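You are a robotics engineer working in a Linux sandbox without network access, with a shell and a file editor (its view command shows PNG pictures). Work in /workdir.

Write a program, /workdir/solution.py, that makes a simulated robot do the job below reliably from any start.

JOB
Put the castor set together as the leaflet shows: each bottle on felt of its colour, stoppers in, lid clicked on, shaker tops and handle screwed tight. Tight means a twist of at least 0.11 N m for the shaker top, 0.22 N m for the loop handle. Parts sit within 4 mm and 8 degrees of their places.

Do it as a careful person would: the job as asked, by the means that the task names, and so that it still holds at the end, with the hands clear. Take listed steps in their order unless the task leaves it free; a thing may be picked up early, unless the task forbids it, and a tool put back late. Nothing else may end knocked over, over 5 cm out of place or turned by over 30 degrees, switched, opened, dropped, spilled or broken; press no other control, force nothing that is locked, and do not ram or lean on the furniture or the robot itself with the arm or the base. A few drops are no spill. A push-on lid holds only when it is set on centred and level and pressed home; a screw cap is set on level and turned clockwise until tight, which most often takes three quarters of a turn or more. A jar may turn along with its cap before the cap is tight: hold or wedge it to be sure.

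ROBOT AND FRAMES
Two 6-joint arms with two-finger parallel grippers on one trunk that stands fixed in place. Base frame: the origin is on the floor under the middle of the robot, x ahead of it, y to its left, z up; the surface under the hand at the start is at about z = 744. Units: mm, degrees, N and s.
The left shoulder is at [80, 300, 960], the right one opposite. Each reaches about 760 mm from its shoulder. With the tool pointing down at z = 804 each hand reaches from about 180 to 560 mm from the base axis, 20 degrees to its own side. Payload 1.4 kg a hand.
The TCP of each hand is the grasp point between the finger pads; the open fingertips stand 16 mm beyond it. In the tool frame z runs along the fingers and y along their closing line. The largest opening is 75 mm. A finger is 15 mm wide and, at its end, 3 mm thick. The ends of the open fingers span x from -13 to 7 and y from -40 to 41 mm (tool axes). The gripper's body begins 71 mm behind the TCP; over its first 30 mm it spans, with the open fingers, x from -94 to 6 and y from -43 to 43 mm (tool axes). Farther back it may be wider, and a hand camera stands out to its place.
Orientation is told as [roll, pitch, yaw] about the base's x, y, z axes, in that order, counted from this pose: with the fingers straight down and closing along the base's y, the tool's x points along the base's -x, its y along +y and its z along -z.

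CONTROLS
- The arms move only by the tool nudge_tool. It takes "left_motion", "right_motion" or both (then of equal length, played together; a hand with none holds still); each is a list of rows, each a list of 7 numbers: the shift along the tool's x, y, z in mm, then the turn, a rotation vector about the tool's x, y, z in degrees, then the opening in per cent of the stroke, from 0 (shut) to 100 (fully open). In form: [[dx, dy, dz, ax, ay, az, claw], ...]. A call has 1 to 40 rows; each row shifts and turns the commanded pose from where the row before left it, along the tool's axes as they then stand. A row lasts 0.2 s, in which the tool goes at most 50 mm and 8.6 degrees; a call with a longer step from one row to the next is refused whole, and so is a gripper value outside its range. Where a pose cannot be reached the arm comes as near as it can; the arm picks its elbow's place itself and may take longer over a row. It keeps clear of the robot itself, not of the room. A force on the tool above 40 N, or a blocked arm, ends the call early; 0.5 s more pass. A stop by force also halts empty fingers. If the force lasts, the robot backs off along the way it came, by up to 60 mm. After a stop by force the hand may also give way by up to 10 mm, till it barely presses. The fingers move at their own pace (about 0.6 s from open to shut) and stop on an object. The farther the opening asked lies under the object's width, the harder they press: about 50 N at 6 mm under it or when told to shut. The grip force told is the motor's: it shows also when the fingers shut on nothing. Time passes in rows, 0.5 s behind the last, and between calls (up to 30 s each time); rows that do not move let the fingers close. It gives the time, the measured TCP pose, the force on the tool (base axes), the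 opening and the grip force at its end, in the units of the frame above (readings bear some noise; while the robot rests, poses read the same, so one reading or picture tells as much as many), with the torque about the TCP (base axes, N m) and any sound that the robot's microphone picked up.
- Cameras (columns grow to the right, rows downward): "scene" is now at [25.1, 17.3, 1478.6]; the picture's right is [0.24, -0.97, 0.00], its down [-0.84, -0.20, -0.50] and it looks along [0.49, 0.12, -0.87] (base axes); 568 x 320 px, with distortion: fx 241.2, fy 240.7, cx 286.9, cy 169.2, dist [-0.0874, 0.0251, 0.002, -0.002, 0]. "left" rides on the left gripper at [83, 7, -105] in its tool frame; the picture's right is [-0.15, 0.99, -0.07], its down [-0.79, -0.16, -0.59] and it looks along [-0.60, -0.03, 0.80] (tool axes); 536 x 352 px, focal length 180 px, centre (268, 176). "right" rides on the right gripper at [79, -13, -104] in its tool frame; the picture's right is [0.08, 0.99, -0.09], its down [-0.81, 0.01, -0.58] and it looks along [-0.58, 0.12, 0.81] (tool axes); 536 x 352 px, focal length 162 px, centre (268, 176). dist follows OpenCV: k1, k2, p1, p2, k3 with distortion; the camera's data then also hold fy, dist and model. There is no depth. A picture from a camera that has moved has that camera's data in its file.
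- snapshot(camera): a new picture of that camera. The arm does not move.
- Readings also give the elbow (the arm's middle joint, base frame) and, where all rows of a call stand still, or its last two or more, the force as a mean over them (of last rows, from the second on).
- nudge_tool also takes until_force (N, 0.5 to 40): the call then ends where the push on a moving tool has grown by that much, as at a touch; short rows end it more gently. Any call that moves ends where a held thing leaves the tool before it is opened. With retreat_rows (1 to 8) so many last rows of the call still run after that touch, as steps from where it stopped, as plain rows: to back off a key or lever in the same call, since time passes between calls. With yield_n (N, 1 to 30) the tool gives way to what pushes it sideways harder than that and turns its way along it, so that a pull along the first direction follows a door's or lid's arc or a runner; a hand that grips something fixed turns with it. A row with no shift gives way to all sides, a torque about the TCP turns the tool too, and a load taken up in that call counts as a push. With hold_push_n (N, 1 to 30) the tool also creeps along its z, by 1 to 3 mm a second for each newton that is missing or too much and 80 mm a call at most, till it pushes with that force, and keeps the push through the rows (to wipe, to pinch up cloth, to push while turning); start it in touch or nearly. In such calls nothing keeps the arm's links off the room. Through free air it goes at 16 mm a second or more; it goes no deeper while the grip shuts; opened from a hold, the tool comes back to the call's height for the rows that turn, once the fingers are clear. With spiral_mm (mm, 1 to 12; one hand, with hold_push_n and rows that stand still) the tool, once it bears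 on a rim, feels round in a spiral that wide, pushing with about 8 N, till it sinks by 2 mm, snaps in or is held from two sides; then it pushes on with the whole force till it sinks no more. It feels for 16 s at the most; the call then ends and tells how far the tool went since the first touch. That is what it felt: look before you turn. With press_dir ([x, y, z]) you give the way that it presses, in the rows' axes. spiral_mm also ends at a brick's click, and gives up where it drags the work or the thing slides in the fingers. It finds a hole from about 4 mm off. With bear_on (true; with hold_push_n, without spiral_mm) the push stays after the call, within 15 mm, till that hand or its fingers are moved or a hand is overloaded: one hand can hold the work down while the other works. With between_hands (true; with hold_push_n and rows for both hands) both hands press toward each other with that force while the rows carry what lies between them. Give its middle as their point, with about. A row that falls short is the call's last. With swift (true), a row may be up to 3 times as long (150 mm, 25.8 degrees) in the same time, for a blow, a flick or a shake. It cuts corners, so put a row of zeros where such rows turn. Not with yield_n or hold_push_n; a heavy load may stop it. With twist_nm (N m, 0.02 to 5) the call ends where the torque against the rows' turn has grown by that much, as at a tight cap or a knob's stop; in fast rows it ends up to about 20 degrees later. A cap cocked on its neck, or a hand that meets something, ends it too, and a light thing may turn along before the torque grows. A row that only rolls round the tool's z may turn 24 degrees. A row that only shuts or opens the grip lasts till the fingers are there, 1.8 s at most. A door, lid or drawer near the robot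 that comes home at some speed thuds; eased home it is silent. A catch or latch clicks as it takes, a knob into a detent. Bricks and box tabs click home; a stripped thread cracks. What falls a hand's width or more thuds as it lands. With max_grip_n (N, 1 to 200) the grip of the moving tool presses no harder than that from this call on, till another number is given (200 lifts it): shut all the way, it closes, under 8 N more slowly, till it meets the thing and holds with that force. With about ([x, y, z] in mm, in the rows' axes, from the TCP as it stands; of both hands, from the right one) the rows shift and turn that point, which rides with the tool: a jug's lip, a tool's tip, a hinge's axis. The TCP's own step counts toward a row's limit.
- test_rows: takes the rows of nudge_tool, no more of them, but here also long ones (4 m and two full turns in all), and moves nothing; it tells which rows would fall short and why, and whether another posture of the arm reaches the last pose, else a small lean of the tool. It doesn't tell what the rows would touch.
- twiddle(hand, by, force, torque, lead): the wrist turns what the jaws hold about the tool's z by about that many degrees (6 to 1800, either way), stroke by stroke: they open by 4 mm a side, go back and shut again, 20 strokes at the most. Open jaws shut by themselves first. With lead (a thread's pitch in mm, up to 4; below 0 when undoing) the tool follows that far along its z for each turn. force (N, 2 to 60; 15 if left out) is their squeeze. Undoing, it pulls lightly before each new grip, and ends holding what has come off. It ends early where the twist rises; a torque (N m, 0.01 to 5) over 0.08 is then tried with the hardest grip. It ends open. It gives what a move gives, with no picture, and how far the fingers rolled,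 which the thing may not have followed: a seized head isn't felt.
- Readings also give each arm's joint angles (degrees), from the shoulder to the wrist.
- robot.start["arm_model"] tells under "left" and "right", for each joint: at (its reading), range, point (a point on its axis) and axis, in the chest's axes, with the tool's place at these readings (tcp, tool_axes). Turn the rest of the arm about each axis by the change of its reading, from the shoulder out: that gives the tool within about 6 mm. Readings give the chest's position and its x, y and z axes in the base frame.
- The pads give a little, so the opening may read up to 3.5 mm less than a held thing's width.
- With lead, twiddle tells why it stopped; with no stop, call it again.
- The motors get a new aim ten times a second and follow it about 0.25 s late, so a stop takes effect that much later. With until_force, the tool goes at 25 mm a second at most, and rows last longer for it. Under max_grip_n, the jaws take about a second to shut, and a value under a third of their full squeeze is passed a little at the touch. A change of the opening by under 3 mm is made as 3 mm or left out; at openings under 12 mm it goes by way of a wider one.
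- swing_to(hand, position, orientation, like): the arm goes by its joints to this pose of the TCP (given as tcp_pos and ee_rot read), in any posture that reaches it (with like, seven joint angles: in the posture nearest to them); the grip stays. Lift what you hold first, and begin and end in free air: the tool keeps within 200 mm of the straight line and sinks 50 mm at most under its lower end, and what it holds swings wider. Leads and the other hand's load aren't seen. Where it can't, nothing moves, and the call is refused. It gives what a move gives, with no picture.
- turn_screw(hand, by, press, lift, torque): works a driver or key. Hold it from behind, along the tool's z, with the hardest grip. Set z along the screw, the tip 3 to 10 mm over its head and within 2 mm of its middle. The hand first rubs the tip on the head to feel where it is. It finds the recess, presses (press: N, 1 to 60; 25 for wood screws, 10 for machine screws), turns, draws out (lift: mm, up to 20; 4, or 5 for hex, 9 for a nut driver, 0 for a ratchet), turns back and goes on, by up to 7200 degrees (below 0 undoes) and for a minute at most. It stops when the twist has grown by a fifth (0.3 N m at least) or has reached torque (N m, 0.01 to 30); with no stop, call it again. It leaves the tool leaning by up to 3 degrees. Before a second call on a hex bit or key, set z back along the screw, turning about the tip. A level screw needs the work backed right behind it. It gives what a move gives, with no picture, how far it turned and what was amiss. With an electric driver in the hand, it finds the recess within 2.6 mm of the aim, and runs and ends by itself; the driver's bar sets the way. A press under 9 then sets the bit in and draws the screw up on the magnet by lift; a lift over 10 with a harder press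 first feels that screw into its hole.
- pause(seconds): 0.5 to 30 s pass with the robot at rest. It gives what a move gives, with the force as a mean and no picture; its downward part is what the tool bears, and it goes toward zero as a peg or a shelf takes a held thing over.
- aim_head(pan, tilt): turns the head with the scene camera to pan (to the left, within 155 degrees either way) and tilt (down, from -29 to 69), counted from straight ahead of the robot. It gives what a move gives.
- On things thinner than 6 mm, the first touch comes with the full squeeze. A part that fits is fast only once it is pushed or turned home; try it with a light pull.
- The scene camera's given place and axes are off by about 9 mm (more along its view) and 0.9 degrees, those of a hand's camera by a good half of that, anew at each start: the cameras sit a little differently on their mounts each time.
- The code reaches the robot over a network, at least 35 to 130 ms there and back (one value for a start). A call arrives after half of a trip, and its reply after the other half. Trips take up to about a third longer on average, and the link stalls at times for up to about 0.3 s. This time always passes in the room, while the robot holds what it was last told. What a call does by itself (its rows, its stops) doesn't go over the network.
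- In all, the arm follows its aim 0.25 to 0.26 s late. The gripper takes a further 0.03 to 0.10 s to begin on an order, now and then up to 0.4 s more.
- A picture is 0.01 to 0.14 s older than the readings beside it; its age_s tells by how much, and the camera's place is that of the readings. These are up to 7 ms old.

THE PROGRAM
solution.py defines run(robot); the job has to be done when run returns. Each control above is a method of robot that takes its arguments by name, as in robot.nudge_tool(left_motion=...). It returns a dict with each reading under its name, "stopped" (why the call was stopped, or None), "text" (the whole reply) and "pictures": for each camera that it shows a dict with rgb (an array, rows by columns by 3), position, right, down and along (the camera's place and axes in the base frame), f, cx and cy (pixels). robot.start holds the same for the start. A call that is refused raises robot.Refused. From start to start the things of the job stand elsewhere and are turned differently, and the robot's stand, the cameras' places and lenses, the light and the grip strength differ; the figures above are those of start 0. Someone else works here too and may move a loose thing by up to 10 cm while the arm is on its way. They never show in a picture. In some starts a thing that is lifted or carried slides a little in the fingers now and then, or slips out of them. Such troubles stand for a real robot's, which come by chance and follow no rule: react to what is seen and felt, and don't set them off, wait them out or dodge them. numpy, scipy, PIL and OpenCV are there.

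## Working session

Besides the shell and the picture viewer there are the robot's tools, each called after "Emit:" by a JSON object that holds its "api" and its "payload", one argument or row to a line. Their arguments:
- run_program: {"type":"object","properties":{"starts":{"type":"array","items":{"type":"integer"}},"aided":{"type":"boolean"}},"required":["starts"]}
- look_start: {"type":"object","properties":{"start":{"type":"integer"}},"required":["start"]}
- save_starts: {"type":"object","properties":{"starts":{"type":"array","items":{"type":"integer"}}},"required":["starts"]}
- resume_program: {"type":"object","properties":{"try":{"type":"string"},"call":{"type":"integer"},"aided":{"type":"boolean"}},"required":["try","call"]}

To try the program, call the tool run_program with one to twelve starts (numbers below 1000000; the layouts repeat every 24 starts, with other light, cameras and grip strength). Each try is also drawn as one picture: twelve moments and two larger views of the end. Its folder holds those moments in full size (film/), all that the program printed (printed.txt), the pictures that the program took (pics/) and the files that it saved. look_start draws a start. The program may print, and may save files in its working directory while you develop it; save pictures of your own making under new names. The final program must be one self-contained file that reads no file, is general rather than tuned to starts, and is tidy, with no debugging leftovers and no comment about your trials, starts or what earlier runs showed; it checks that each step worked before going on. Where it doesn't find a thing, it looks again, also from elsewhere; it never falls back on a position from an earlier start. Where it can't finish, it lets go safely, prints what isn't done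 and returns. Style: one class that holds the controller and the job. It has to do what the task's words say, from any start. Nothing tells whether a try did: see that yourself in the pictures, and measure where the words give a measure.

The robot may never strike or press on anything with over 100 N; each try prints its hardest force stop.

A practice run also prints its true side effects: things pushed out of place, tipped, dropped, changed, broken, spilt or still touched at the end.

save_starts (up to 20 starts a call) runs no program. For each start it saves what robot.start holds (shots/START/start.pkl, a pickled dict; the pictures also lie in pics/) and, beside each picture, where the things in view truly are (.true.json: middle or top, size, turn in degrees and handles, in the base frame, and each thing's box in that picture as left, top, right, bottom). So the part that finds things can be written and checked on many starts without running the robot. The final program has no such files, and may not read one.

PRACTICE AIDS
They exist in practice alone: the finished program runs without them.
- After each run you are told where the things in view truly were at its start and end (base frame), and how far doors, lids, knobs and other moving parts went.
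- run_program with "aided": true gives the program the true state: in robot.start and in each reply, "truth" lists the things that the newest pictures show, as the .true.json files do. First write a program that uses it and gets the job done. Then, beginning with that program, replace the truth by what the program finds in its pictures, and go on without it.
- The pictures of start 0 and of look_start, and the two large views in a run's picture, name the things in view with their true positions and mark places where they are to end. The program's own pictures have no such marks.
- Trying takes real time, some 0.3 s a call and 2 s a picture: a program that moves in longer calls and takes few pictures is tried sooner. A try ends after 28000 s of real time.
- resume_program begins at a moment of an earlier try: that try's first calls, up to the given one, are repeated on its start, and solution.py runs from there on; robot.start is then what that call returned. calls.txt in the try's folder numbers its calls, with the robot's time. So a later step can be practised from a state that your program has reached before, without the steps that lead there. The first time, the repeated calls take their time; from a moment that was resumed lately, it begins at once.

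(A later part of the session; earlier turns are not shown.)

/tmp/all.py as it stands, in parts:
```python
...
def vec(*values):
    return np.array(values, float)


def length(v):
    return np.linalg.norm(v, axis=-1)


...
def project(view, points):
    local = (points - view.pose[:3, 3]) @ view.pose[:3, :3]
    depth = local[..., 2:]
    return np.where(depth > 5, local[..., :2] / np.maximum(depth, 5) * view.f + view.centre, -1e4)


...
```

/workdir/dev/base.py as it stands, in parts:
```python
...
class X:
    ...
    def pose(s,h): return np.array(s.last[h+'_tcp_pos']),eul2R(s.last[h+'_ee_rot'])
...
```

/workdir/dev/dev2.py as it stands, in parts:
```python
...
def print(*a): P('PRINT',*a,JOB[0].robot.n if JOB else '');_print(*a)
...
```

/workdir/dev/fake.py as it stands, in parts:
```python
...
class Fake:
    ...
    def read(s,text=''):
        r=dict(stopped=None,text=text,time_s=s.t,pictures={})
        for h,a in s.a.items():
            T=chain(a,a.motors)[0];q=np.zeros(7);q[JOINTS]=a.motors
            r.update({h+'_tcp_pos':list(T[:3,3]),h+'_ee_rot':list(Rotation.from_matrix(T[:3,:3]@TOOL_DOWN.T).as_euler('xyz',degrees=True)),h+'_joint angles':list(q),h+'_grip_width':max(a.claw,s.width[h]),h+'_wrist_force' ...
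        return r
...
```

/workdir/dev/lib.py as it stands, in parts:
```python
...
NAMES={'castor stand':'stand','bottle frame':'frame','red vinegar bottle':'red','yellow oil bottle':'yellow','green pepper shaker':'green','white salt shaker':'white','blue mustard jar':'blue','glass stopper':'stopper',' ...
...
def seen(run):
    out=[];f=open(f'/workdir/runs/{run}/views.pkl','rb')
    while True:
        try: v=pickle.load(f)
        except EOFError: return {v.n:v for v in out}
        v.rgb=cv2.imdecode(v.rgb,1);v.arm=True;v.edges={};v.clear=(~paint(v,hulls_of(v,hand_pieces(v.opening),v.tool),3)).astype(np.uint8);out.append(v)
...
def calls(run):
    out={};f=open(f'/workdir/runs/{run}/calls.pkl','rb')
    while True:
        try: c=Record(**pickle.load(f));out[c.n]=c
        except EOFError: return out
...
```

Emit:
{"api": "run_program", "payload": {
  "starts": [27,5,13,40,26,30,32,35,38,34],
  "aided": true
}}

```text
start 27: the program ran to its end; ended at 2579 s after 1401 calls; force stops 0; side effects: castor pepper top is still touched; castor oil was dropped, not set down; picture: runs/040_start27/film.png
truly, at the start (base frame, mm): castor stand middle [509.0, 167.0, 781.0], turned -101.0 degrees; bottle frame middle [390.0, -85.0, 752.0], turned 139.0 degrees; red vinegar bottle middle [379.0, 275.0, 793.0], turned -110.0 degrees; yellow oil bottle middle [637.0, 454.0, 793.0], turned -109.0 degrees; green pepper shaker middle [394.0, 355.0, 785.0], turned -13.0 degrees; white salt shaker middle [424.0, 423.0, 785.0], turned 150.0 degrees; blue mustard jar middle [445.0, 306.0, 781.0], turned 27.0 degrees; glass stopper middle [330.0, 96.0, 760.0], turned 165.0 degrees; glass stopper middle [278.0, 63.0, 760.0], turned 62.0 degrees;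 shaker top middle [543.0, 341.0, 749.0], turned -11.0 degrees; shaker top middle [657.0, 260.0, 749.0], turned 102.0 degrees; mustard lid middle [559.0, 590.0, 754.0], turned -172.0 degrees; loop handle middle [617.0, -33.0, 750.0], turned -156.0 degrees; stopper holder middle [554.0, -85.0, 752.0], turned -99.0 degrees
truly, at the end (base frame, mm): castor stand middle [510.0, 167.0, 781.0], turned -101.0 degrees; bottle frame middle [509.0, 173.0, 801.0], turned -174.0 degrees; red vinegar bottle middle [563.0, 193.0, 810.0], turned -126.0 degrees; yellow oil bottle middle [660.0, 456.0, 757.0], turned -79.0 degrees; green pepper shaker middle [481.0, 116.0, 802.0], turned -45.0 degrees; white salt shaker middle [504.0, 227.0, 802.0], turned 43.0 degrees; blue mustard jar middle [451.0, 178.0, 798.0], turned 9.0 degrees; glass stopper middle [564.0, 194.0, 873.0], turned -167.0 degrees; glass stopper middle [278.0, 63.0, 760.0], turned 62.0 degrees; shaker top middle [498.0, 231.0, 868.0], turned 38.0 degrees; shaker top middle [657.0, 260.0, 749.0], turned 102.0 degrees; mustard lid middle [559.0, 590.0, 754.0], turned -172.0 degrees; loop handle middle [617.0, -33.0, 750.0], turned -156.0 degrees; stopper holder middle [554.0, -85.0, 752.0], turned -99.0 degrees; leaflet middle [842.0, 159.0, 869.0], turned -103.0 degrees
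Trying again: the yellow bottle has slipped out of the fingers.
Trying again: no grip brings the yellow bottle to its place.
Trying again: no grip brings the yellow bottle to its place.
Trying again: no grip brings the yellow bottle to its place.
Trying again: no grip brings the yellow bottle to its place.
Trying again: no grip brings the yellow bottle to its place.
Trying again: no grip brings the yellow bottle to its place.
Trying again: no grip brings the yellow bottle to its place.
Trying again: no grip brings the yellow bottle to its place.
Trying again: the white shaker has slipped out of the fingers.
Trying again: the white shaker has slipped out of the fingers.
Trying again: the white shaker has slipped out of the fingers.
Trying again: the top 1 has slipped out of the fingers.
Trying again: the top 1 does not go into its seat.
Trying again: the top 1 is not where it was.
Trying again: the top 1 does not go into its seat.

start 5: the program ran to its end; ended at 2353 s after 1086 calls; force stops 0; side effects: none; picture: runs/040_start5/film.png
truly, at the start (base frame, mm): castor stand middle [573.0, 48.0, 776.0], turned 173.0 degrees; bottle frame middle [339.0, -133.0, 747.0], turned -111.0 degrees; red vinegar bottle middle [414.0, 320.0, 787.0], turned 109.0 degrees; yellow oil bottle middle [574.0, 240.0, 787.0], turned 180.0 degrees; green pepper shaker middle [580.0, 483.0, 780.0], turned 161.0 degrees; white salt shaker middle [349.0, 150.0, 780.0], turned 17.0 degrees; blue mustard jar middle [511.0, 263.0, 775.0], turned 85.0 degrees; glass stopper middle [568.0, -330.0, 755.0], turned -48.0 degrees; glass stopper middle [461.0, -178.0, 755.0], turned -169.0 degrees; shaker top middle [391.0, 34.0, 744.0], turned 15.0 degrees; shaker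 top middle [377.0, 417.0, 744.0], turned 27.0 degrees; mustard lid middle [331.0, 205.0, 749.0], turned 68.0 degrees; loop handle middle [601.0, -190.0, 745.0], turned -34.0 degrees; stopper holder middle [528.0, -219.0, 747.0], turned -98.0 degrees
truly, at the end (base frame, mm): castor stand middle [573.0, 48.0, 776.0], turned 173.0 degrees; bottle frame middle [569.0, 44.0, 796.0], turned -43.0 degrees; red vinegar bottle middle [602.0, -3.0, 804.0], turned 80.0 degrees; yellow oil bottle middle [533.0, 6.0, 804.0], turned 149.0 degrees; green pepper shaker middle [520.0, 73.0, 797.0], turned 116.0 degrees; white salt shaker middle [630.0, 60.0, 797.0], turned -79.0 degrees; blue mustard jar middle [580.0, 107.0, 792.0], turned 69.0 degrees; glass stopper middle [533.0, 7.0, 867.0], turned -17.0 degrees; glass stopper middle [601.0, -4.0, 869.0], turned -171.0 degrees; shaker top middle [630.0, 60.0, 853.0], turned -2.0 degrees; shaker top middle [520.0, 73.0, 852.0], turned -86.0 degrees; mustard lid middle [580.0, 107.0, 843.0], turned 89.0 degrees; loop handle middle [573.0, 48.0, 889.0], turned 56.0 degrees
Trying again: the yellow bottle has slipped out of the fingers.
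Trying again: the white shaker has slipped out of the fingers.
Trying again: the stopper 2 has slipped out of the fingers.
Trying again: the top 2 is not where it was.
Trying again: the lid has slipped out of the fingers.
Trying again: the handle has slipped out of the fingers.
The castor set is assembled.

start 13: the program ran to its end; ended at 2259 s after 936 calls; force stops 0; side effects: none; picture: runs/040_start13/film.png
truly, at the start (base frame, mm): castor stand middle [457.0, 62.0, 772.0], turned -102.0 degrees; bottle frame middle [367.0, -260.0, 746.0], turned 43.0 degrees; red vinegar bottle middle [312.0, 426.0, 782.0], turned 173.0 degrees; yellow oil bottle middle [553.0, 188.0, 782.0], turned 177.0 degrees; green pepper shaker middle [316.0, 257.0, 775.0], turned 30.0 degrees; white salt shaker middle [564.0, 425.0, 775.0], turned -153.0 degrees; blue mustard jar middle [523.0, 235.0, 771.0], turned -47.0 degrees; glass stopper middle [610.0, 92.0, 753.0], turned 23.0 degrees; glass stopper middle [622.0, -181.0, 753.0], turned 72.0 degrees; shaker top middle [631.0, 274.0, 744.0], turned -119.0 degrees; shaker top middle [313.0, 77.0, 744.0], turned -32.0 degrees; mustard lid middle [452.0, 259.0, 748.0], turned -8.0 degrees; loop handle middle [602.0, -256.0, 746.0], turned 122.0 degrees; stopper holder middle [559.0, -201.0, 746.0], turned -93.0 degrees
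truly, at the end (base frame, mm): castor stand middle [457.0, 63.0, 772.0], turned -102.0 degrees; bottle frame middle [460.0, 59.0, 789.0], turned 41.0 degrees; red vinegar bottle middle [505.0, 83.0, 797.0], turned 32.0 degrees; yellow oil bottle middle [492.0, 24.0, 797.0], turned 158.0 degrees; green pepper shaker middle [431.0, 18.0, 790.0], turned 23.0 degrees; white salt shaker middle [451.0, 115.0, 790.0], turned 174.0 degrees; blue mustard jar middle [406.0, 74.0, 786.0], turned -66.0 degrees; glass stopper middle [491.0, 24.0, 853.0], turned 96.0 degrees; shaker top middle [685.0, 316.0, 746.0], turned -140.0 degrees; shaker top middle [431.0, 18.0, 841.0], turned -135.0 degrees; mustard lid middle [406.0, 74.0, 831.0], turned -30.0 degrees; loop handle middle [457.0, 63.0, 873.0], turned 62.0 degrees
Trying again: the red bottle has slipped out of the fingers.
Trying again: the white shaker has slipped out of the fingers.
Trying again: the stopper 2 has slipped out of the fingers.
Trying again: no grip brings the stopper 2 to its place.
Trying again: no grip brings the stopper 2 to its place.
Trying again: no grip brings the stopper 2 to its place.
Trying again: no grip brings the stopper 2 to its place.
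Trying again: no grip brings the stopper 2 to its place.
Trying again: no grip brings the stopper 2 to its place.
Trying again: no grip brings the stopper 2 to its place.
Trying again: no grip brings the stopper 2 to its place.
Trying again: the top 1 has slipped out of the fingers.
Trying again: no grip brings the top 1 to its place.
Trying again: no grip brings the top 1 to its place.
Trying again: no grip brings the top 1 to its place.
Trying again: no grip brings the top 1 to its place.
Trying again: no grip brings the top 1 to its place.
Trying again: no grip brings the top 1 to its place.
Trying again: no grip brings the top 1 to its place.
Trying again: no grip brings the top 1 to its place.
Trying again: the lid has slipped out of the fingers.
Trying again: the handle is not where it was.
Not done: stopper 2, top 1.

start 40: the program ran to its end; ended at 2109 s after 894 calls; force stops 0; side effects: castor oil was dropped, not set down; castor handle was dropped, not set down; castor mustard was dropped, not set down; picture: runs/040_start40/film.png
truly, at the start (base frame, mm): castor stand middle [424.0, 189.0, 776.0], turned -119.0 degrees; bottle frame middle [425.0, -224.0, 746.0], turned -60.0 degrees; red vinegar bottle middle [381.0, 344.0, 787.0], turned -170.0 degrees; yellow oil bottle middle [252.0, 417.0, 787.0], turned 18.0 degrees; green pepper shaker middle [598.0, 348.0, 780.0], turned 19.0 degrees; white salt shaker middle [413.0, 448.0, 780.0], turned 97.0 degrees; blue mustard jar middle [258.0, 326.0, 775.0], turned -66.0 degrees; glass stopper middle [564.0, -153.0, 768.0], turned 54.0 degrees; glass stopper middle [602.0, 193.0, 755.0], turned 43.0 degrees; shaker top middle [345.0, 505.0, 744.0], turned 72.0 degrees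; shaker top middle [415.0, 549.0, 744.0], turned 84.0 degrees; mustard lid middle [592.0, 285.0, 749.0], turned 7.0 degrees; loop handle middle [677.0, -42.0, 742.0], turned -105.0 degrees; stopper holder middle [578.0, -89.0, 746.0], turned -79.0 degrees
truly, at the end (base frame, mm): castor stand middle [424.0, 189.0, 776.0], turned -119.0 degrees; bottle frame middle [419.0, 185.0, 796.0], turned -46.0 degrees; red vinegar bottle middle [483.0, 197.0, 805.0], turned 156.0 degrees; yellow oil bottle middle [449.0, 135.0, 805.0], turned -32.0 degrees; green pepper shaker middle [380.0, 149.0, 797.0], turned -3.0 degrees; white salt shaker middle [435.0, 248.0, 797.0], turned 59.0 degrees; blue mustard jar middle [371.0, 218.0, 793.0], turned -100.0 degrees; glass stopper middle [483.0, 197.0, 868.0], turned 64.0 degrees; glass stopper middle [449.0, 136.0, 868.0], turned 54.0 degrees; shaker top middle [435.0, 248.0, 854.0], turned -83.0 degrees; shaker top middle [380.0, 149.0, 854.0], turned -87.0 degrees; mustard lid middle [371.0, 218.0, 844.0], turned -12.0 degrees; loop handle middle [424.0, 189.0, 891.0], turned 72.0 degrees
Trying again: the yellow bottle has slipped out of the fingers.
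Trying again: the blue jar has slipped out of the fingers.
Trying again: the stopper 2 has slipped out of the fingers.
Trying again: the lid has slipped out of the fingers.
Trying again: the handle is not where it was.
Trying again: the handle is not where it was.
Trying again: the handle has slipped out of the fingers.
The castor set is assembled.

start 26: the program ran to its end; ended at 3529 s after 1401 calls; force stops 0; side effects: none; picture: runs/040_start26/film.png
truly, at the start (base frame, mm): castor stand middle [446.0, 107.0, 790.0], turned -90.0 degrees; bottle frame middle [347.0, -108.0, 763.0], turned 115.0 degrees; red vinegar bottle middle [653.0, 85.0, 801.0], turned -26.0 degrees; yellow oil bottle middle [623.0, 448.0, 801.0], turned 76.0 degrees; green pepper shaker middle [281.0, 149.0, 794.0], turned 9.0 degrees; white salt shaker middle [409.0, 297.0, 794.0], turned -140.0 degrees; blue mustard jar middle [460.0, 403.0, 790.0], turned -79.0 degrees; glass stopper middle [518.0, 271.0, 771.0], turned -130.0 degrees; glass stopper middle [617.0, 44.0, 771.0], turned -177.0 degrees; shaker top middle [675.0, 386.0, 761.0], turned -149.0 degrees; shaker top middle [532.0, 548.0, 761.0], turned -159.0 degrees; mustard lid middle [446.0, 518.0, 766.0], turned -106.0 degrees; loop handle middle [565.0, -262.0, 763.0], turned 46.0 degrees; stopper holder middle [488.0, -135.0, 763.0], turned -83.0 degrees
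truly, at the end (base frame, mm): castor stand middle [446.0, 107.0, 790.0], turned -90.0 degrees; bottle frame middle [450.0, 110.0, 808.0], turned 126.0 degrees; red vinegar bottle middle [489.0, 138.0, 816.0], turned -35.0 degrees; yellow oil bottle middle [490.0, 75.0, 816.0], turned 43.0 degrees; green pepper shaker middle [429.0, 56.0, 809.0], turned -1.0 degrees; white salt shaker middle [430.0, 157.0, 809.0], turned -167.0 degrees; blue mustard jar middle [391.0, 107.0, 805.0], turned -128.0 degrees; glass stopper middle [490.0, 75.0, 874.0], turned 92.0 degrees; glass stopper middle [489.0, 138.0, 874.0], turned -139.0 degrees; shaker top middle [430.0, 157.0, 860.0], turned 83.0 degrees; shaker top middle [429.0, 56.0, 860.0], turned 28.0 degrees; mustard lid middle [373.0, 457.0, 762.0], turned 35.0 degrees; loop handle middle [565.0, -262.0, 763.0], turned 46.0 degrees
Trying again: the red bottle has slipped out of the fingers.
Trying again: the white shaker has slipped out of the fingers.
Trying again: the stopper 1 has slipped out of the fingers.
Trying again: the lid has slipped out of the fingers.
Trying again: the lid cannot be found.
Trying again: the lid cannot be found.
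Trying again: the lid cannot be found.
Trying again: the lid cannot be found.
Trying again: the lid cannot be found.
Trying again: the lid cannot be found.

start 30: the program ran to its end; ended at 2698 s after 1401 calls; force stops 0; side effects: castor pepper top is still touched; picture: runs/040_start30/film.png
truly, at the start (base frame, mm): castor stand middle [534.0, 76.0, 772.0], turned -113.0 degrees; bottle frame middle [375.0, -208.0, 745.0], turned -114.0 degrees; red vinegar bottle middle [325.0, 344.0, 782.0], turned 108.0 degrees; yellow oil bottle middle [392.0, 402.0, 782.0], turned 39.0 degrees; green pepper shaker middle [365.0, 156.0, 776.0], turned 3.0 degrees; white salt shaker middle [527.0, 306.0, 776.0], turned -142.0 degrees; blue mustard jar middle [402.0, 283.0, 772.0], turned 40.0 degrees; glass stopper middle [525.0, 221.0, 753.0], turned 80.0 degrees; glass stopper middle [645.0, -126.0, 753.0], turned 124.0 degrees; shaker top middle [447.0, 239.0, 743.0], turned -43.0 degrees; shaker top middle [314.0, 193.0, 743.0], turned -45.0 degrees; mustard lid middle [327.0, 458.0, 748.0], turned 24.0 degrees; loop handle middle [533.0, -166.0, 745.0], turned 150.0 degrees; stopper holder middle [588.0, -171.0, 745.0], turned -87.0 degrees
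truly, at the end (base frame, mm): castor stand middle [534.0, 76.0, 772.0], turned -112.0 degrees; bottle frame middle [529.0, 78.0, 790.0], turned -112.0 degrees; red vinegar bottle middle [586.0, 90.0, 798.0], turned 46.0 degrees; yellow oil bottle middle [562.0, 31.0, 798.0], turned 75.0 degrees; green pepper shaker middle [500.0, 35.0, 791.0], turned 4.0 degrees; white salt shaker middle [538.0, 130.0, 791.0], turned -161.0 degrees; blue mustard jar middle [483.0, 97.0, 787.0], turned -177.0 degrees; glass stopper middle [562.0, 31.0, 856.0], turned 98.0 degrees; glass stopper middle [586.0, 90.0, 856.0], turned 168.0 degrees; shaker top middle [496.0, 37.0, 847.0], turned -159.0 degrees; shaker top middle [538.0, 130.0, 843.0], turned -102.0 degrees; loop handle middle [533.0, -166.0, 745.0], turned 150.0 degrees; stopper holder middle [588.0, -171.0, 745.0], turned -87.0 degrees; leaflet middle [804.0, 191.0, 864.0], turned -97.0 degrees
Trying again: the yellow bottle has slipped out of the fingers.
Trying again: the blue jar has slipped out of the fingers.
Trying again: the stopper 1 has slipped out of the fingers.
Trying again: the top 1 has slipped out of the fingers.
Trying again: the top 2 is not where it was.
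Trying again: the top 2 does not go into its seat.

start 32: the program ran to its end; ended at 3550 s after 1401 calls; force stops 0; side effects: none; picture: runs/040_start32/film.png
truly, at the start (base frame, mm): castor stand middle [481.0, -38.0, 778.0], turned 165.0 degrees; bottle frame middle [320.0, -292.0, 751.0], turned -149.0 degrees; red vinegar bottle middle [469.0, 152.0, 788.0], turned -104.0 degrees; yellow oil bottle middle [495.0, 406.0, 788.0], turned 158.0 degrees; green pepper shaker middle [352.0, 397.0, 781.0], turned -178.0 degrees; white salt shaker middle [652.0, 43.0, 781.0], turned -109.0 degrees; blue mustard jar middle [393.0, 132.0, 778.0], turned -77.0 degrees; glass stopper middle [457.0, -318.0, 759.0], turned -4.0 degrees; glass stopper middle [651.0, -95.0, 759.0], turned -52.0 degrees; shaker top middle [412.0, 393.0, 749.0], turned 142.0 degrees; shaker top middle [523.0, 96.0, 749.0], turned -30.0 degrees; mustard lid middle [300.0, 25.0, 754.0], turned -101.0 degrees; loop handle middle [463.0, -437.0, 748.0], turned -120.0 degrees; stopper holder middle [585.0, -301.0, 751.0], turned -47.0 degrees
truly, at the end (base frame, mm): castor stand middle [481.0, -38.0, 778.0], turned 165.0 degrees; bottle frame middle [477.0, -41.0, 796.0], turned -52.0 degrees; red vinegar bottle middle [500.0, -87.0, 804.0], turned 166.0 degrees; yellow oil bottle middle [440.0, -71.0, 804.0], turned 93.0 degrees; green pepper shaker middle [436.0, -8.0, 797.0], turned 129.0 degrees; white salt shaker middle [535.0, -35.0, 797.0], turned -119.0 degrees; blue mustard jar middle [495.0, 13.0, 793.0], turned -85.0 degrees; glass stopper middle [441.0, -71.0, 862.0], turned 153.0 degrees; glass stopper middle [501.0, -87.0, 861.0], turned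 -79.0 degrees; shaker top middle [436.0, -8.0, 849.0], turned 13.0 degrees; shaker top middle [535.0, -35.0, 849.0], turned -75.0 degrees; mustard lid middle [368.0, 11.0, 750.0], turned -111.0 degrees; loop handle middle [463.0, -437.0, 748.0], turned -120.0 degrees; stopper holder middle [585.0, -301.0, 751.0], turned -47.0 degrees
Trying again: the red bottle has slipped out of the fingers.
Trying again: the green shaker has slipped out of the fingers.
Trying again: the stopper 1 has slipped out of the fingers.
Trying again: the stopper 2 has slipped out of the fingers.
Trying again: the lid has slipped out of the fingers.
Trying again: the lid cannot be found.
Trying again: the lid cannot be found.
Trying again: the lid cannot be found.
Trying again: the lid cannot be found.

start 35: the program ran to its end; ended at 2871 s after 1401 calls; force stops 0; side effects: castor salt top is still touched; picture: runs/040_start35/film.png
truly, at the start (base frame, mm): castor stand middle [428.0, 48.0, 786.0], turned -73.0 degrees; bottle frame middle [313.0, -159.0, 761.0], turned -168.0 degrees; red vinegar bottle middle [438.0, 237.0, 796.0], turned 147.0 degrees; yellow oil bottle middle [557.0, 181.0, 796.0], turned -8.0 degrees; green pepper shaker middle [305.0, 265.0, 790.0], turned 152.0 degrees; white salt shaker middle [390.0, 258.0, 790.0], turned -155.0 degrees; blue mustard jar middle [533.0, 245.0, 786.0], turned -121.0 degrees; glass stopper middle [503.0, -291.0, 768.0], turned -160.0 degrees; glass stopper middle [303.0, 76.0, 768.0], turned 6.0 degrees; shaker top middle [638.0, 411.0, 759.0], turned -56.0 degrees; shaker top middle [475.0, 431.0, 759.0], turned -58.0 degrees; mustard lid middle [562.0, 311.0, 763.0], turned -157.0 degrees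; loop handle middle [371.0, -314.0, 757.0], turned 59.0 degrees; stopper holder middle [457.0, -238.0, 761.0], turned -150.0 degrees
truly, at the end (base frame, mm): castor stand middle [430.0, 45.0, 786.0], turned -73.0 degrees; bottle frame middle [426.0, 49.0, 804.0], turned -146.0 degrees; red vinegar bottle middle [461.0, 85.0, 811.0], turned 142.0 degrees; yellow oil bottle middle [478.0, 28.0, 811.0], turned 23.0 degrees; green pepper shaker middle [428.0, -6.0, 805.0], turned 154.0 degrees; white salt shaker middle [401.0, 88.0, 805.0], turned -144.0 degrees; blue mustard jar middle [380.0, 30.0, 801.0], turned -167.0 degrees; glass stopper middle [461.0, 85.0, 866.0], turned 51.0 degrees; shaker top middle [401.0, 88.0, 853.0], turned 156.0 degrees; shaker top middle [419.0, -8.0, 901.0], turned -148.0 degrees; mustard lid middle [562.0, 311.0, 763.0], turned -157.0 degrees; loop handle middle [371.0, -314.0, 757.0], turned 59.0 degrees; stopper holder middle [457.0, -238.0, 761.0], turned -150.0 degrees; leaflet middle [793.0, 87.0, 880.0], turned -116.0 degrees
Trying again: the frame has slipped out of the fingers.
Trying again: the yellow bottle has slipped out of the fingers.
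Trying again: the white shaker has slipped out of the fingers.
Trying again: the stopper 2 has slipped out of the fingers.
Trying again: the top 2 has slipped out of the fingers.
Trying again: the top 2 does not go into its seat.
Trying again: there is no free place for the top 2.
Trying again: the top 2 is not where it was.
Trying again: the left arm was stopped on its way.

start 38: the program ran to its end; ended at 2973 s after 1401 calls; force stops 0; side effects: castor salt top is still touched; castor mustard was dropped, not set down; picture: runs/040_start38/film.png
truly, at the start (base frame, mm): castor stand middle [423.0, 263.0, 781.0], turned -172.0 degrees; bottle frame middle [349.0, 49.0, 753.0], turned -106.0 degrees; red vinegar bottle middle [258.0, 454.0, 792.0], turned -69.0 degrees; yellow oil bottle middle [439.0, 476.0, 792.0], turned -12.0 degrees; green pepper shaker middle [262.0, 314.0, 784.0], turned 76.0 degrees; white salt shaker middle [324.0, 537.0, 784.0], turned -12.0 degrees; blue mustard jar middle [637.0, 514.0, 780.0], turned -68.0 degrees; glass stopper middle [233.0, 199.0, 761.0], turned -81.0 degrees; glass stopper middle [575.0, -12.0, 761.0], turned 41.0 degrees; shaker top middle [501.0, 549.0, 751.0], turned 168.0 degrees; shaker top middle [301.0, 244.0, 751.0], turned -43.0 degrees; mustard lid middle [521.0, 618.0, 755.0], turned 93.0 degrees; loop handle middle [483.0, -54.0, 750.0], turned 12.0 degrees; stopper holder middle [528.0, -39.0, 753.0], turned -81.0 degrees
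truly, at the end (base frame, mm): castor stand middle [425.0, 261.0, 781.0], turned -171.0 degrees; bottle frame middle [420.0, 261.0, 800.0], turned -98.0 degrees; red vinegar bottle middle [466.0, 222.0, 808.0], turned -113.0 degrees; yellow oil bottle middle [401.0, 211.0, 808.0], turned -56.0 degrees; green pepper shaker middle [370.0, 269.0, 801.0], turned 78.0 degrees; white salt shaker middle [474.0, 287.0, 801.0], turned -56.0 degrees; blue mustard jar middle [661.0, 476.0, 758.0], turned -98.0 degrees; glass stopper middle [466.0, 222.0, 868.0], turned 72.0 degrees; glass stopper middle [402.0, 210.0, 868.0], turned 5.0 degrees; shaker top middle [474.0, 287.0, 854.0], turned 24.0 degrees; shaker top middle [363.0, 275.0, 858.0], turned -112.0 degrees; mustard lid middle [521.0, 618.0, 755.0], turned 93.0 degrees; loop handle middle [483.0, -54.0, 750.0], turned 12.0 degrees; leaflet middle [729.0, 203.0, 871.0], turned -86.0 degrees; stopper holder middle [528.0, -39.0, 753.0], turned -81.0 degrees
Trying again: the frame is not where it was.
Trying again: the red bottle has slipped out of the fingers.
Trying again: the blue jar has slipped out of the fingers.
Trying again: no grip brings the blue jar to its place.
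Trying again: no grip brings the blue jar to its place.
Trying again: no grip brings the blue jar to its place.
Trying again: no grip brings the blue jar to its place.
Trying again: no grip brings the blue jar to its place.
Trying again: no grip brings the blue jar to its place.
Trying again: no grip brings the blue jar to its place.
Trying again: no grip brings the blue jar to its place.
Trying again: the stopper 1 has slipped out of the fingers.
Trying again: a pose is out of reach.
Trying again: the top 2 has slipped out of the fingers.
Trying again: the top 2 does not go into its seat.

start 34: the program ran to its end; ended at 3005 s after 1401 calls; force stops 0; side effects: castor mustard lid is still touched; picture: runs/040_start34/film.png
truly, at the start (base frame, mm): castor stand middle [394.0, 204.0, 781.0], turned -165.0 degrees; bottle frame middle [405.0, -44.0, 754.0], turned -79.0 degrees; red vinegar bottle middle [347.0, 432.0, 792.0], turned -154.0 degrees; yellow oil bottle middle [619.0, 469.0, 792.0], turned 7.0 degrees; green pepper shaker middle [554.0, 220.0, 785.0], turned 61.0 degrees; white salt shaker middle [581.0, 296.0, 785.0], turned 42.0 degrees; blue mustard jar middle [408.0, 601.0, 781.0], turned -81.0 degrees; glass stopper middle [565.0, 150.0, 762.0], turned -106.0 degrees; glass stopper middle [678.0, 62.0, 762.0], turned -78.0 degrees; shaker top middle [262.0, 352.0, 752.0], turned 164.0 degrees; shaker top middle [298.0, 608.0, 752.0], turned 88.0 degrees; mustard lid middle [288.0, 413.0, 756.0], turned 46.0 degrees; loop handle middle [460.0, -170.0, 750.0], turned -13.0 degrees; stopper holder middle [631.0, -38.0, 754.0], turned -20.0 degrees
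truly, at the end (base frame, mm): castor stand middle [394.0, 204.0, 781.0], turned -165.0 degrees; bottle frame middle [392.0, 200.0, 800.0], turned -21.0 degrees; red vinegar bottle middle [436.0, 170.0, 808.0], turned 155.0 degrees; yellow oil bottle middle [374.0, 154.0, 808.0], turned -29.0 degrees; green pepper shaker middle [339.0, 206.0, 801.0], turned 113.0 degrees; white salt shaker middle [440.0, 235.0, 801.0], turned 35.0 degrees; blue mustard jar middle [379.0, 257.0, 797.0], turned -134.0 degrees; glass stopper middle [374.0, 154.0, 867.0], turned -154.0 degrees; glass stopper middle [436.0, 170.0, 867.0], turned -81.0 degrees; shaker top middle [339.0, 206.0, 853.0], turned -41.0 degrees; shaker top middle [217.0, 630.0, 752.0], turned -59.0 degrees; mustard lid middle [379.0, 257.0, 845.0], turned -4.0 degrees; loop handle middle [460.0, -170.0, 750.0], turned -13.0 degrees; leaflet middle [770.0, 217.0, 873.0], turned -76.0 degrees; stopper holder middle [631.0, -38.0, 754.0], turned -20.0 degrees
Trying again: the white shaker has slipped out of the fingers.
Trying again: the green shaker has slipped out of the fingers.
Trying again: the top 1 has slipped out of the fingers.
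Trying again: the top 1 is not where it was.
Trying again: the top 1 does not go into its seat.
Trying again: there is no free place for the top 1.
Trying again: there is no free place for the top 1.
Trying again: there is no free place for the top 1.
Trying again: there is no free place for the top 1.
Trying again: there is no free place for the top 1.
Trying again: there is no free place for the top 1.
Trying again: there is no free place for the top 1.
Trying again: the lid has slipped out of the fingers.
```

```bash
cd /workdir/dev && export OPENBLAS_NUM_THREADS=1 && cat > c21.py <<'E'
from lib import *
import re
for f in sorted(glob.glob('/workdir/runs/%s_*/log.txt'%sys.argv[1])):
    r=f.split('/')[-2];L=open(f).read().split('\n');C=calls(r)
    for i,l in enumerate(L):
        m=re.match(r'DROP (.*?) \[(.*?)\]',l)
        if not m: continue
        p=np.array(m[2].split(),float);n=int([x for x in L[i:] if 'slipped' in x][0].split()[-1]);X=None
        for k in range(n+4,n+12):
            c=[x for x in C[k].truth if NAMES.get(x['name'])==m[1].split()[0]] if k in C else []
            x=min(c,key=lambda x:length(p[:2]-x['centre'][:2])-200*(x['tilt']>30),default=None)
            if x and (X is None or x['tilt']>30 or length(p[:2]-x['centre'][:2])<length(p[:2]-X['centre'][:2])+20): X=x
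        fo=[x for x in L[i:i+12] if x.startswith('FOUND') or 'cannot' in x];s=None
        pl=[x for x in L[i:i+12] if x.startswith((' plan','STAGE')) or 'no grip' in x]
        print('%-13s'%m[1],r[9:],n,'h%d'%p[2],X and (X['centre'],'d%d t%d'%(length(p[:2]-X['centre'][:2]),X['tilt'])),re.sub(r'.*e-t | t\d+ y.*|PRINT.*:','',fo[0]) if fo else '',pl[0].replace('PRINT Trying again:','')[:48] if pl else '')
E
python3 c21.py 040 | sort | tr -s ' ' | sed 's/\.0,/,/g; s/\.0\]/]/'; grep -h -A3 'STAGE handle' ../runs/040*/log.txt | grep -v fit | cut -c1-110
```

```text
blue jar 30 367 h109 ([362, 246, 750], 'd60 t90') [0.1 0.7 0.7] plan left -19 70 29.2 cost 7.4 6.6
blue jar 38 304 h216 ([661, 476, 758], 'd84 t90') [ 0.9 -0.9 1.1] no grip brings the blue jar to its place. 314
blue jar 40 296 h115 ([258, 325, 775], 'd1 t0') [-0.5 0.4 1.7] plan left 0 0 32.3 cost 3.4 3.4
green shaker 32 403 h110 ([357, 398, 781], 'd6 t0') [ 0.7 -0.3 -4.1] plan left 21 20 23.4 cost 3.5 3.4
green shaker 34 408 h139 ([614, 205, 759], 'd67 t90') [-2.3 1.5 3.7] STAGE green shaker [268.3 36.7] left 32 30 23.9
handle 40 818 h182 ([447, -353, 743], 'd72 t91') [ 1.3 -0.1 1.9] plan right -31 60 23.7 cost 6.5 5.6
handle 5 897 h178 ([343, -69, 743], 'd71 t91') [ 0.7 -0.8 2.6] plan right -31 60 23.4 cost 6.3 5.6
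lid 13 789 h109 ([459, 235, 748], 'd25 t0') [-0.1 1.4 2.8] plan left 10 10 35.9 cost 5.7 4.5
lid 26 718 h177 ([373, 457, 762], 'd42 t127') the lid cannot be found. 805 
lid 32 806 h117 ([368, 11, 750], 'd61 t127') the lid cannot be found. 936 
lid 34 1351 h115 ([293, 412, 756], 'd1 t0') [-0. 2.3 1.9] plan left 0 0 37.9 cost 6.1 4.5
lid 40 691 h212 ([528, 299, 749], 'd15 t0') [0.3 0.7 1. ] plan left 10 10 41.0 cost 5.5 4.4
lid 5 803 h112 ([328, 205, 749], 'd5 t0') [ 1.7 -0.3 0.7] plan left 29 30 40.4 cost 7.0 4.8
red bottle 13 231 h110 ([254, 453, 750], 'd66 t90') [-1.4 1.2 3.2] STAGE red bottle [405. -95.9] left 30 30 18.9 c
red bottle 26 217 h182 ([604, 104, 801], 'd4 t0') [ 1.2 0.9 -0.5] plan left 32 30 19.5 cost 3.8 3.7
red bottle 32 232 h179 ([469, 185, 756], 'd70 t90') [ 2.2 0.6 -2.6] plan left -34 56 19.5 cost 8.2 5.3
red bottle 38 234 h96 ([263, 457, 792], 'd10 t0') [ 0.6 0.9 -0.4] plan left 11 10 20.3 cost 3.4 3.4
stopper 1 26 473 h116 ([550, 185, 760], 'd90 t83') [ 0.4 1.4 -0.1] plan left -40 44 21.5 cost 11.1 5.3
stopper 1 30 531 h122 ([561, 222, 742], 'd26 t83') [ 0.3 -0.1 0.4] STAGE stopper 1 [284.5 20.5] left 16 10 21.4 co
stopper 1 32 480 h112 ([446, -335, 748], 'd27 t83') [ 1.8 -1. -4.5] plan right -30 53 21.4 cost 9.2 5.9
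stopper 1 38 493 h94 ([600, -27, 749], 'd23 t83') [-1.8 -0.7 -0.5] STAGE stopper 1 [256.1 618.9] left 37 30 22.3 co
stopper 2 13 542 h115 ([577, 96, 742], 'd32 t83') [-0.5 1.2 2.1] no grip brings the stopper 2 to its place. 552
stopper 2 32 619 h175 ([594, -111, 759], 'd2 t0') [ 2.1 1.3 -4.3] plan right 30 30 21.4 cost 3.9 4.5
stopper 2 35 694 h108 ([304, 74, 768], 'd7 t0') [-0.5 1.4 3.8] plan left 20 20 20.5 cost 3.6 4.3
stopper 2 40 513 h184 ([530, -122, 755], 'd5 t0') [0.7 1.1 1.2] plan left 36 35 23.7 cost 4.4 4.6
stopper 2 5 527 h119 ([404, -225, 743], 'd85 t83') [ 3.8 -1.4 -0. ] plan right -13 70 23.4 cost 7.1 7.4
top 1 13 637 h148 ([685, 316, 746], 'd90 t113') [-1.8 0.8 2.8] no grip brings the top 1 to its place. 647
top 1 27 583 h79 ([586, 298, 749], 'd58 t180') [ 3.1 -2. 4.2] plan left 20 20 33.5 cost 4.1 4.5
top 1 30 696 h118 ([404, 272, 743], 'd55 t180') [0.1 3. 0.9] plan left 20 20 30.2 cost 5.4 4.7
top 1 34 609 h117 ([329, 609, 754], 'd23 t109') [-0.5 4.9 4.2] plan left -7 80 30.9 cost 4.3 9.3
top 2 35 838 h120 ([503, 385, 759], 'd35 t180') [ 3. -1. 5.8] plan left 20 20 28.9 cost 4.3 4.7
top 2 38 701 h92 ([328, 219, 751], 'd29 t180') [-0.6 -2.3 3.6] plan left -20 -20 31.4 cost 11.9 5.8
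white shaker 13 373 h112 ([566, 425, 775], 'd5 t0') [-0.6 1.5 2.6] plan left 11 10 22.7 cost 3.6 3.4
white shaker 26 360 h108 ([414, 297, 794], 'd4 t0') [ 0. 0.5 -0.1] plan left 11 10 23.4 cost 3.3 3.3
white shaker 27 364 h114 ([426, 423, 785], 'd7 t0') [ 0.5 -0.8 1.2] plan left 21 20 25.9 cost 3.5 3.5
white shaker 34 328 h118 ([529, 295, 785], 'd7 t0') [0.9 2. 2.2] plan left 10 10 23.9 cost 3.3 3.3
yellow bottle 27 177 h186 ([660, 456, 757], 'd74 t90') [ 3.1 -1.7 0.2] no grip brings the yellow bottle to its place. 
yellow bottle 30 178 h99 ([492, 400, 750], 'd85 t90') [0.1 1. 1.1] STAGE yellow bottle [264.2 40.8] left 10 10 19.
yellow bottle 35 209 h119 ([590, 196, 765], 'd79 t90') [ 1.5 -0. 2.8] STAGE yellow bottle [355.8 -95.8] left 31 30 18.
yellow bottle 40 179 h125 ([262, 423, 787], 'd9 t0') [-0.1 0.6 0.5] plan left 11 10 21.6 cost 3.3 3.3
yellow bottle 5 176 h116 ([576, 243, 787], 'd2 t0') [1.2 1.5 0.6] plan left 31 30 21.3 cost 3.8 3.7
STAGE handle [ 314.3 -565.7] right 31 39 9.7 cost 15.8 15.3
MOVED [-1.2  1.4 -2.2] [ 2. -0.  0.] 859 8.1 e-t [-0.4  3.9  3.2] t100 y125
  press 867 [0.4 0.8 0.2] -1,0,5.3:1 -3,2,2.1:1 -3,2,0.9:4 -3,2,0.8:7 -3,2,0.9:6 7.6
--
STAGE handle [ 435.  -428.8] right 42 41 11.1 cost 14.3 14.8
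MOVED [-0.8  7.6 10.9] [-6. -0. -1.] 765 6.5 e-t [ 5.7 -7.3  4.3] t87 y-83
  press 771 [ 0.1  0.5 -0.2] 2,-1,4.5:3 2,-0,4.6:4 6.5
--
STAGE handle [278.5 -33.5] right 20 41 10.9 cost 13.8 14.8
MOVED [1.  0.2 0.6] [-0. -0.  0.] 868 8.2 e-t [ 4.9  2.5 -0.1] t89 y-33
  press 875 [ 1.1 -0.5  1.6] -2,-3,-1.4:4 -2,-3,-1.8:8 -1,-3,-2.2:6 7.8
```

```bash
cd /workdir/dev && rm -rf /tmp/src_040 && cp -r ../src /tmp/src_040 && export OPENBLAS_NUM_THREADS=1 && grep -n 'lying' ../src/*.py | cut -c1-170 && cat > c22.py <<'E'
from lib import *
ims=[]
for r,n,k,c in(('26',718,'lid',[373,457,762]),('32',806,'lid',[368,11,750]),('13',637,'top',[685,316,746]),('34',609,'top',[329,609,754]),('27',583,'top',[586,298,749])):
    V=seen('040_start'+r);W=[v for m,v in V.items() if n<m<=n+11];row=[]
    for v in (W*2)[:5]:
        p=project(v,vec(*c));K=2.6*length(v.pose[:3,3]-c)/200
        row.append((255*(cv2.warpAffine(v.rgb,np.c_[-np.eye(2)*K,80+K*p],(160,160),flags=cv2.INTER_CUBIC)/255)**.8).astype(np.uint8))
    ims.append(np.hstack(row))
cv2.imwrite('/workdir/v.png',np.vstack(ims)[...,::-1])
E
python3 c22.py
```

```text
../src/f_find.py:65:def rough_poses(views, kind, scale, spots, count, lying=False):
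../src/f_find.py:66:    """The likeliest poses of a kind of part, upright or lying, at spots on the surface that bears it."""
../src/f_find.py:68:    rest = lying_pose(kind) if lying else np.eye(4)
../src/f_find.py:69:    period = 360 if lying else 360 / way.symmetry
../src/f_find.py:70:    yaws = np.arange(0, period, 250 / max(shape.radius, lying * shape.height / 2.5)) if period > 20 else [0]
../src/f_find.py:73:        views = [overhead(views, spots[0, 2] + (shape.radius if lying and kind != "handle" else 9) * scale)]
../src/f_find.py:86:    for turn in (0,) if roll else (0, 180):               # a lying part looks much the same end for end
../src/g_parts.py:70:def lying_pose(kind):
../src/n_survey.py:136:    def sightings(self, views, kinds, spots, lying):
../src/n_survey.py:140:        if "stopper" in kinds and holder is not None and not lying:
../src/n_survey.py:144:            for pose in rough_poses(views, kind, self.scale, free, 6, lying or kind == "handle"):
../src/n_survey.py:155:    def detect(self, views, spots, lying=False, needed=1.0):
../src/n_survey.py:159:            for fit, thing in self.sightings(views, kinds, spots, lying):
../src/n_survey.py:200:            faint = [fit for lying in (False, True) if thing.pose is None
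../src/n_survey.py:201:                     for fit, part in self.detect(views, area, lying, needed) if part is thing]
../src/p_plan.py:29:        lying = not upright(thing.pose) or thing.kind == "handle"
../src/p_plan.py:30:        size = max(thing.shape.radius, lying * thing.shape.height / 2) * self.scale
../src/p_plan.py:35:        poses += list(spins(np.arange(0.0, 360, 45)) @ lying_pose(thing.kind)) * lying
```

View /workdir/v.png

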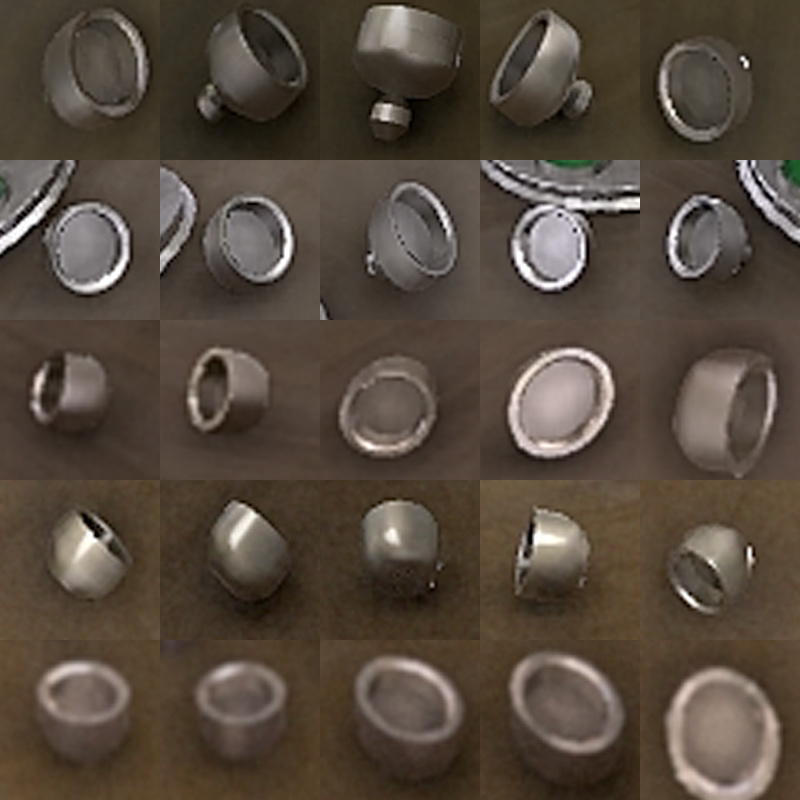

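```bash
cd /workdir; ls; wc -l src/*.py; cat mk.sh; ls dev; ls tries 2>/dev/null | tail -30
```

```text
__pycache__
dev
m0.png
m1.png
mk.sh
pics
runs
shots
show.py
solution.py
src
start0
tr.py
v.png
v2.png
   116 src/a_geom.py
   249 src/b_arm.py
   194 src/c_cam.py
   114 src/d_shapes.py
   165 src/e_fit.py
   165 src/f_find.py
   111 src/g_parts.py
   235 src/m_control.py
   282 src/n_survey.py
   119 src/p_plan.py
   221 src/q_hand.py
    79 src/r_fasten.py
    90 src/s_job.py
     3 src/z_run.py
  2143 total
#!/bin/bash
cd /workdir; if [ -z "$1" ]; then cat src/[a-z]_*.py > solution.py; else cat src/[a-y]_*.py dev/harness.py dev/dev2.py dev/$1.py > solution.py; fi; python3 -m py_compile solution.py && wc -l solution.py
H.pkl
a1.py
a10.py
a11.py
a12.py
a13.py
a14.py
a15.py
a16.py
a17.py
a18.py
a19.py
a2.py
a20.py
a21.py
a22.py
a23.py
a24.py
a25.py
a26.py
a27.py
a28.py
a29.py
a3.py
a30.py
a31.py
a32.py
a33.py
a34.py
a35.py
a4.py
a40.py
a41.py
a42.py
a43.py
a44.py
a45.py
a46.py
a5.py
a6.py
a7.py
a8.py
a9.py
b1.py
b10.py
b11.py
b12.py
b2.py
b3.py
b4.py
b5.py
b6.py
b7.py
b8.py
b9.py
base.py
c1.py
c10.py
c11.py
c12.py
c13.py
c14.py
c15.py
c16.py
c17.py
c18.py
c19.py
c2.py
c20.py
c21.py
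c22.py
c3.py
c4.py
c5.py
c6.py
c7.py
c8.py
c9.py
dev2.py
devhead.py
drag.py
e1.py
e10.py
e11.py
e12.py
e13.py
e14.py
e15.py
e15s.py
e16.py
e16s.py
e2.py
e20.py
e3.py
e4.py
e5.py
e6.py
e7.py
e8.py
e9.py
ed.py
fake.py
full.py
harness.py
held.pkl
lib.py
res.py
scene.py
sfm.py
sfm6.pkl
slip.py
smoke.py
sv
t.py
util.py
v10b.pkl
v6.pkl
```

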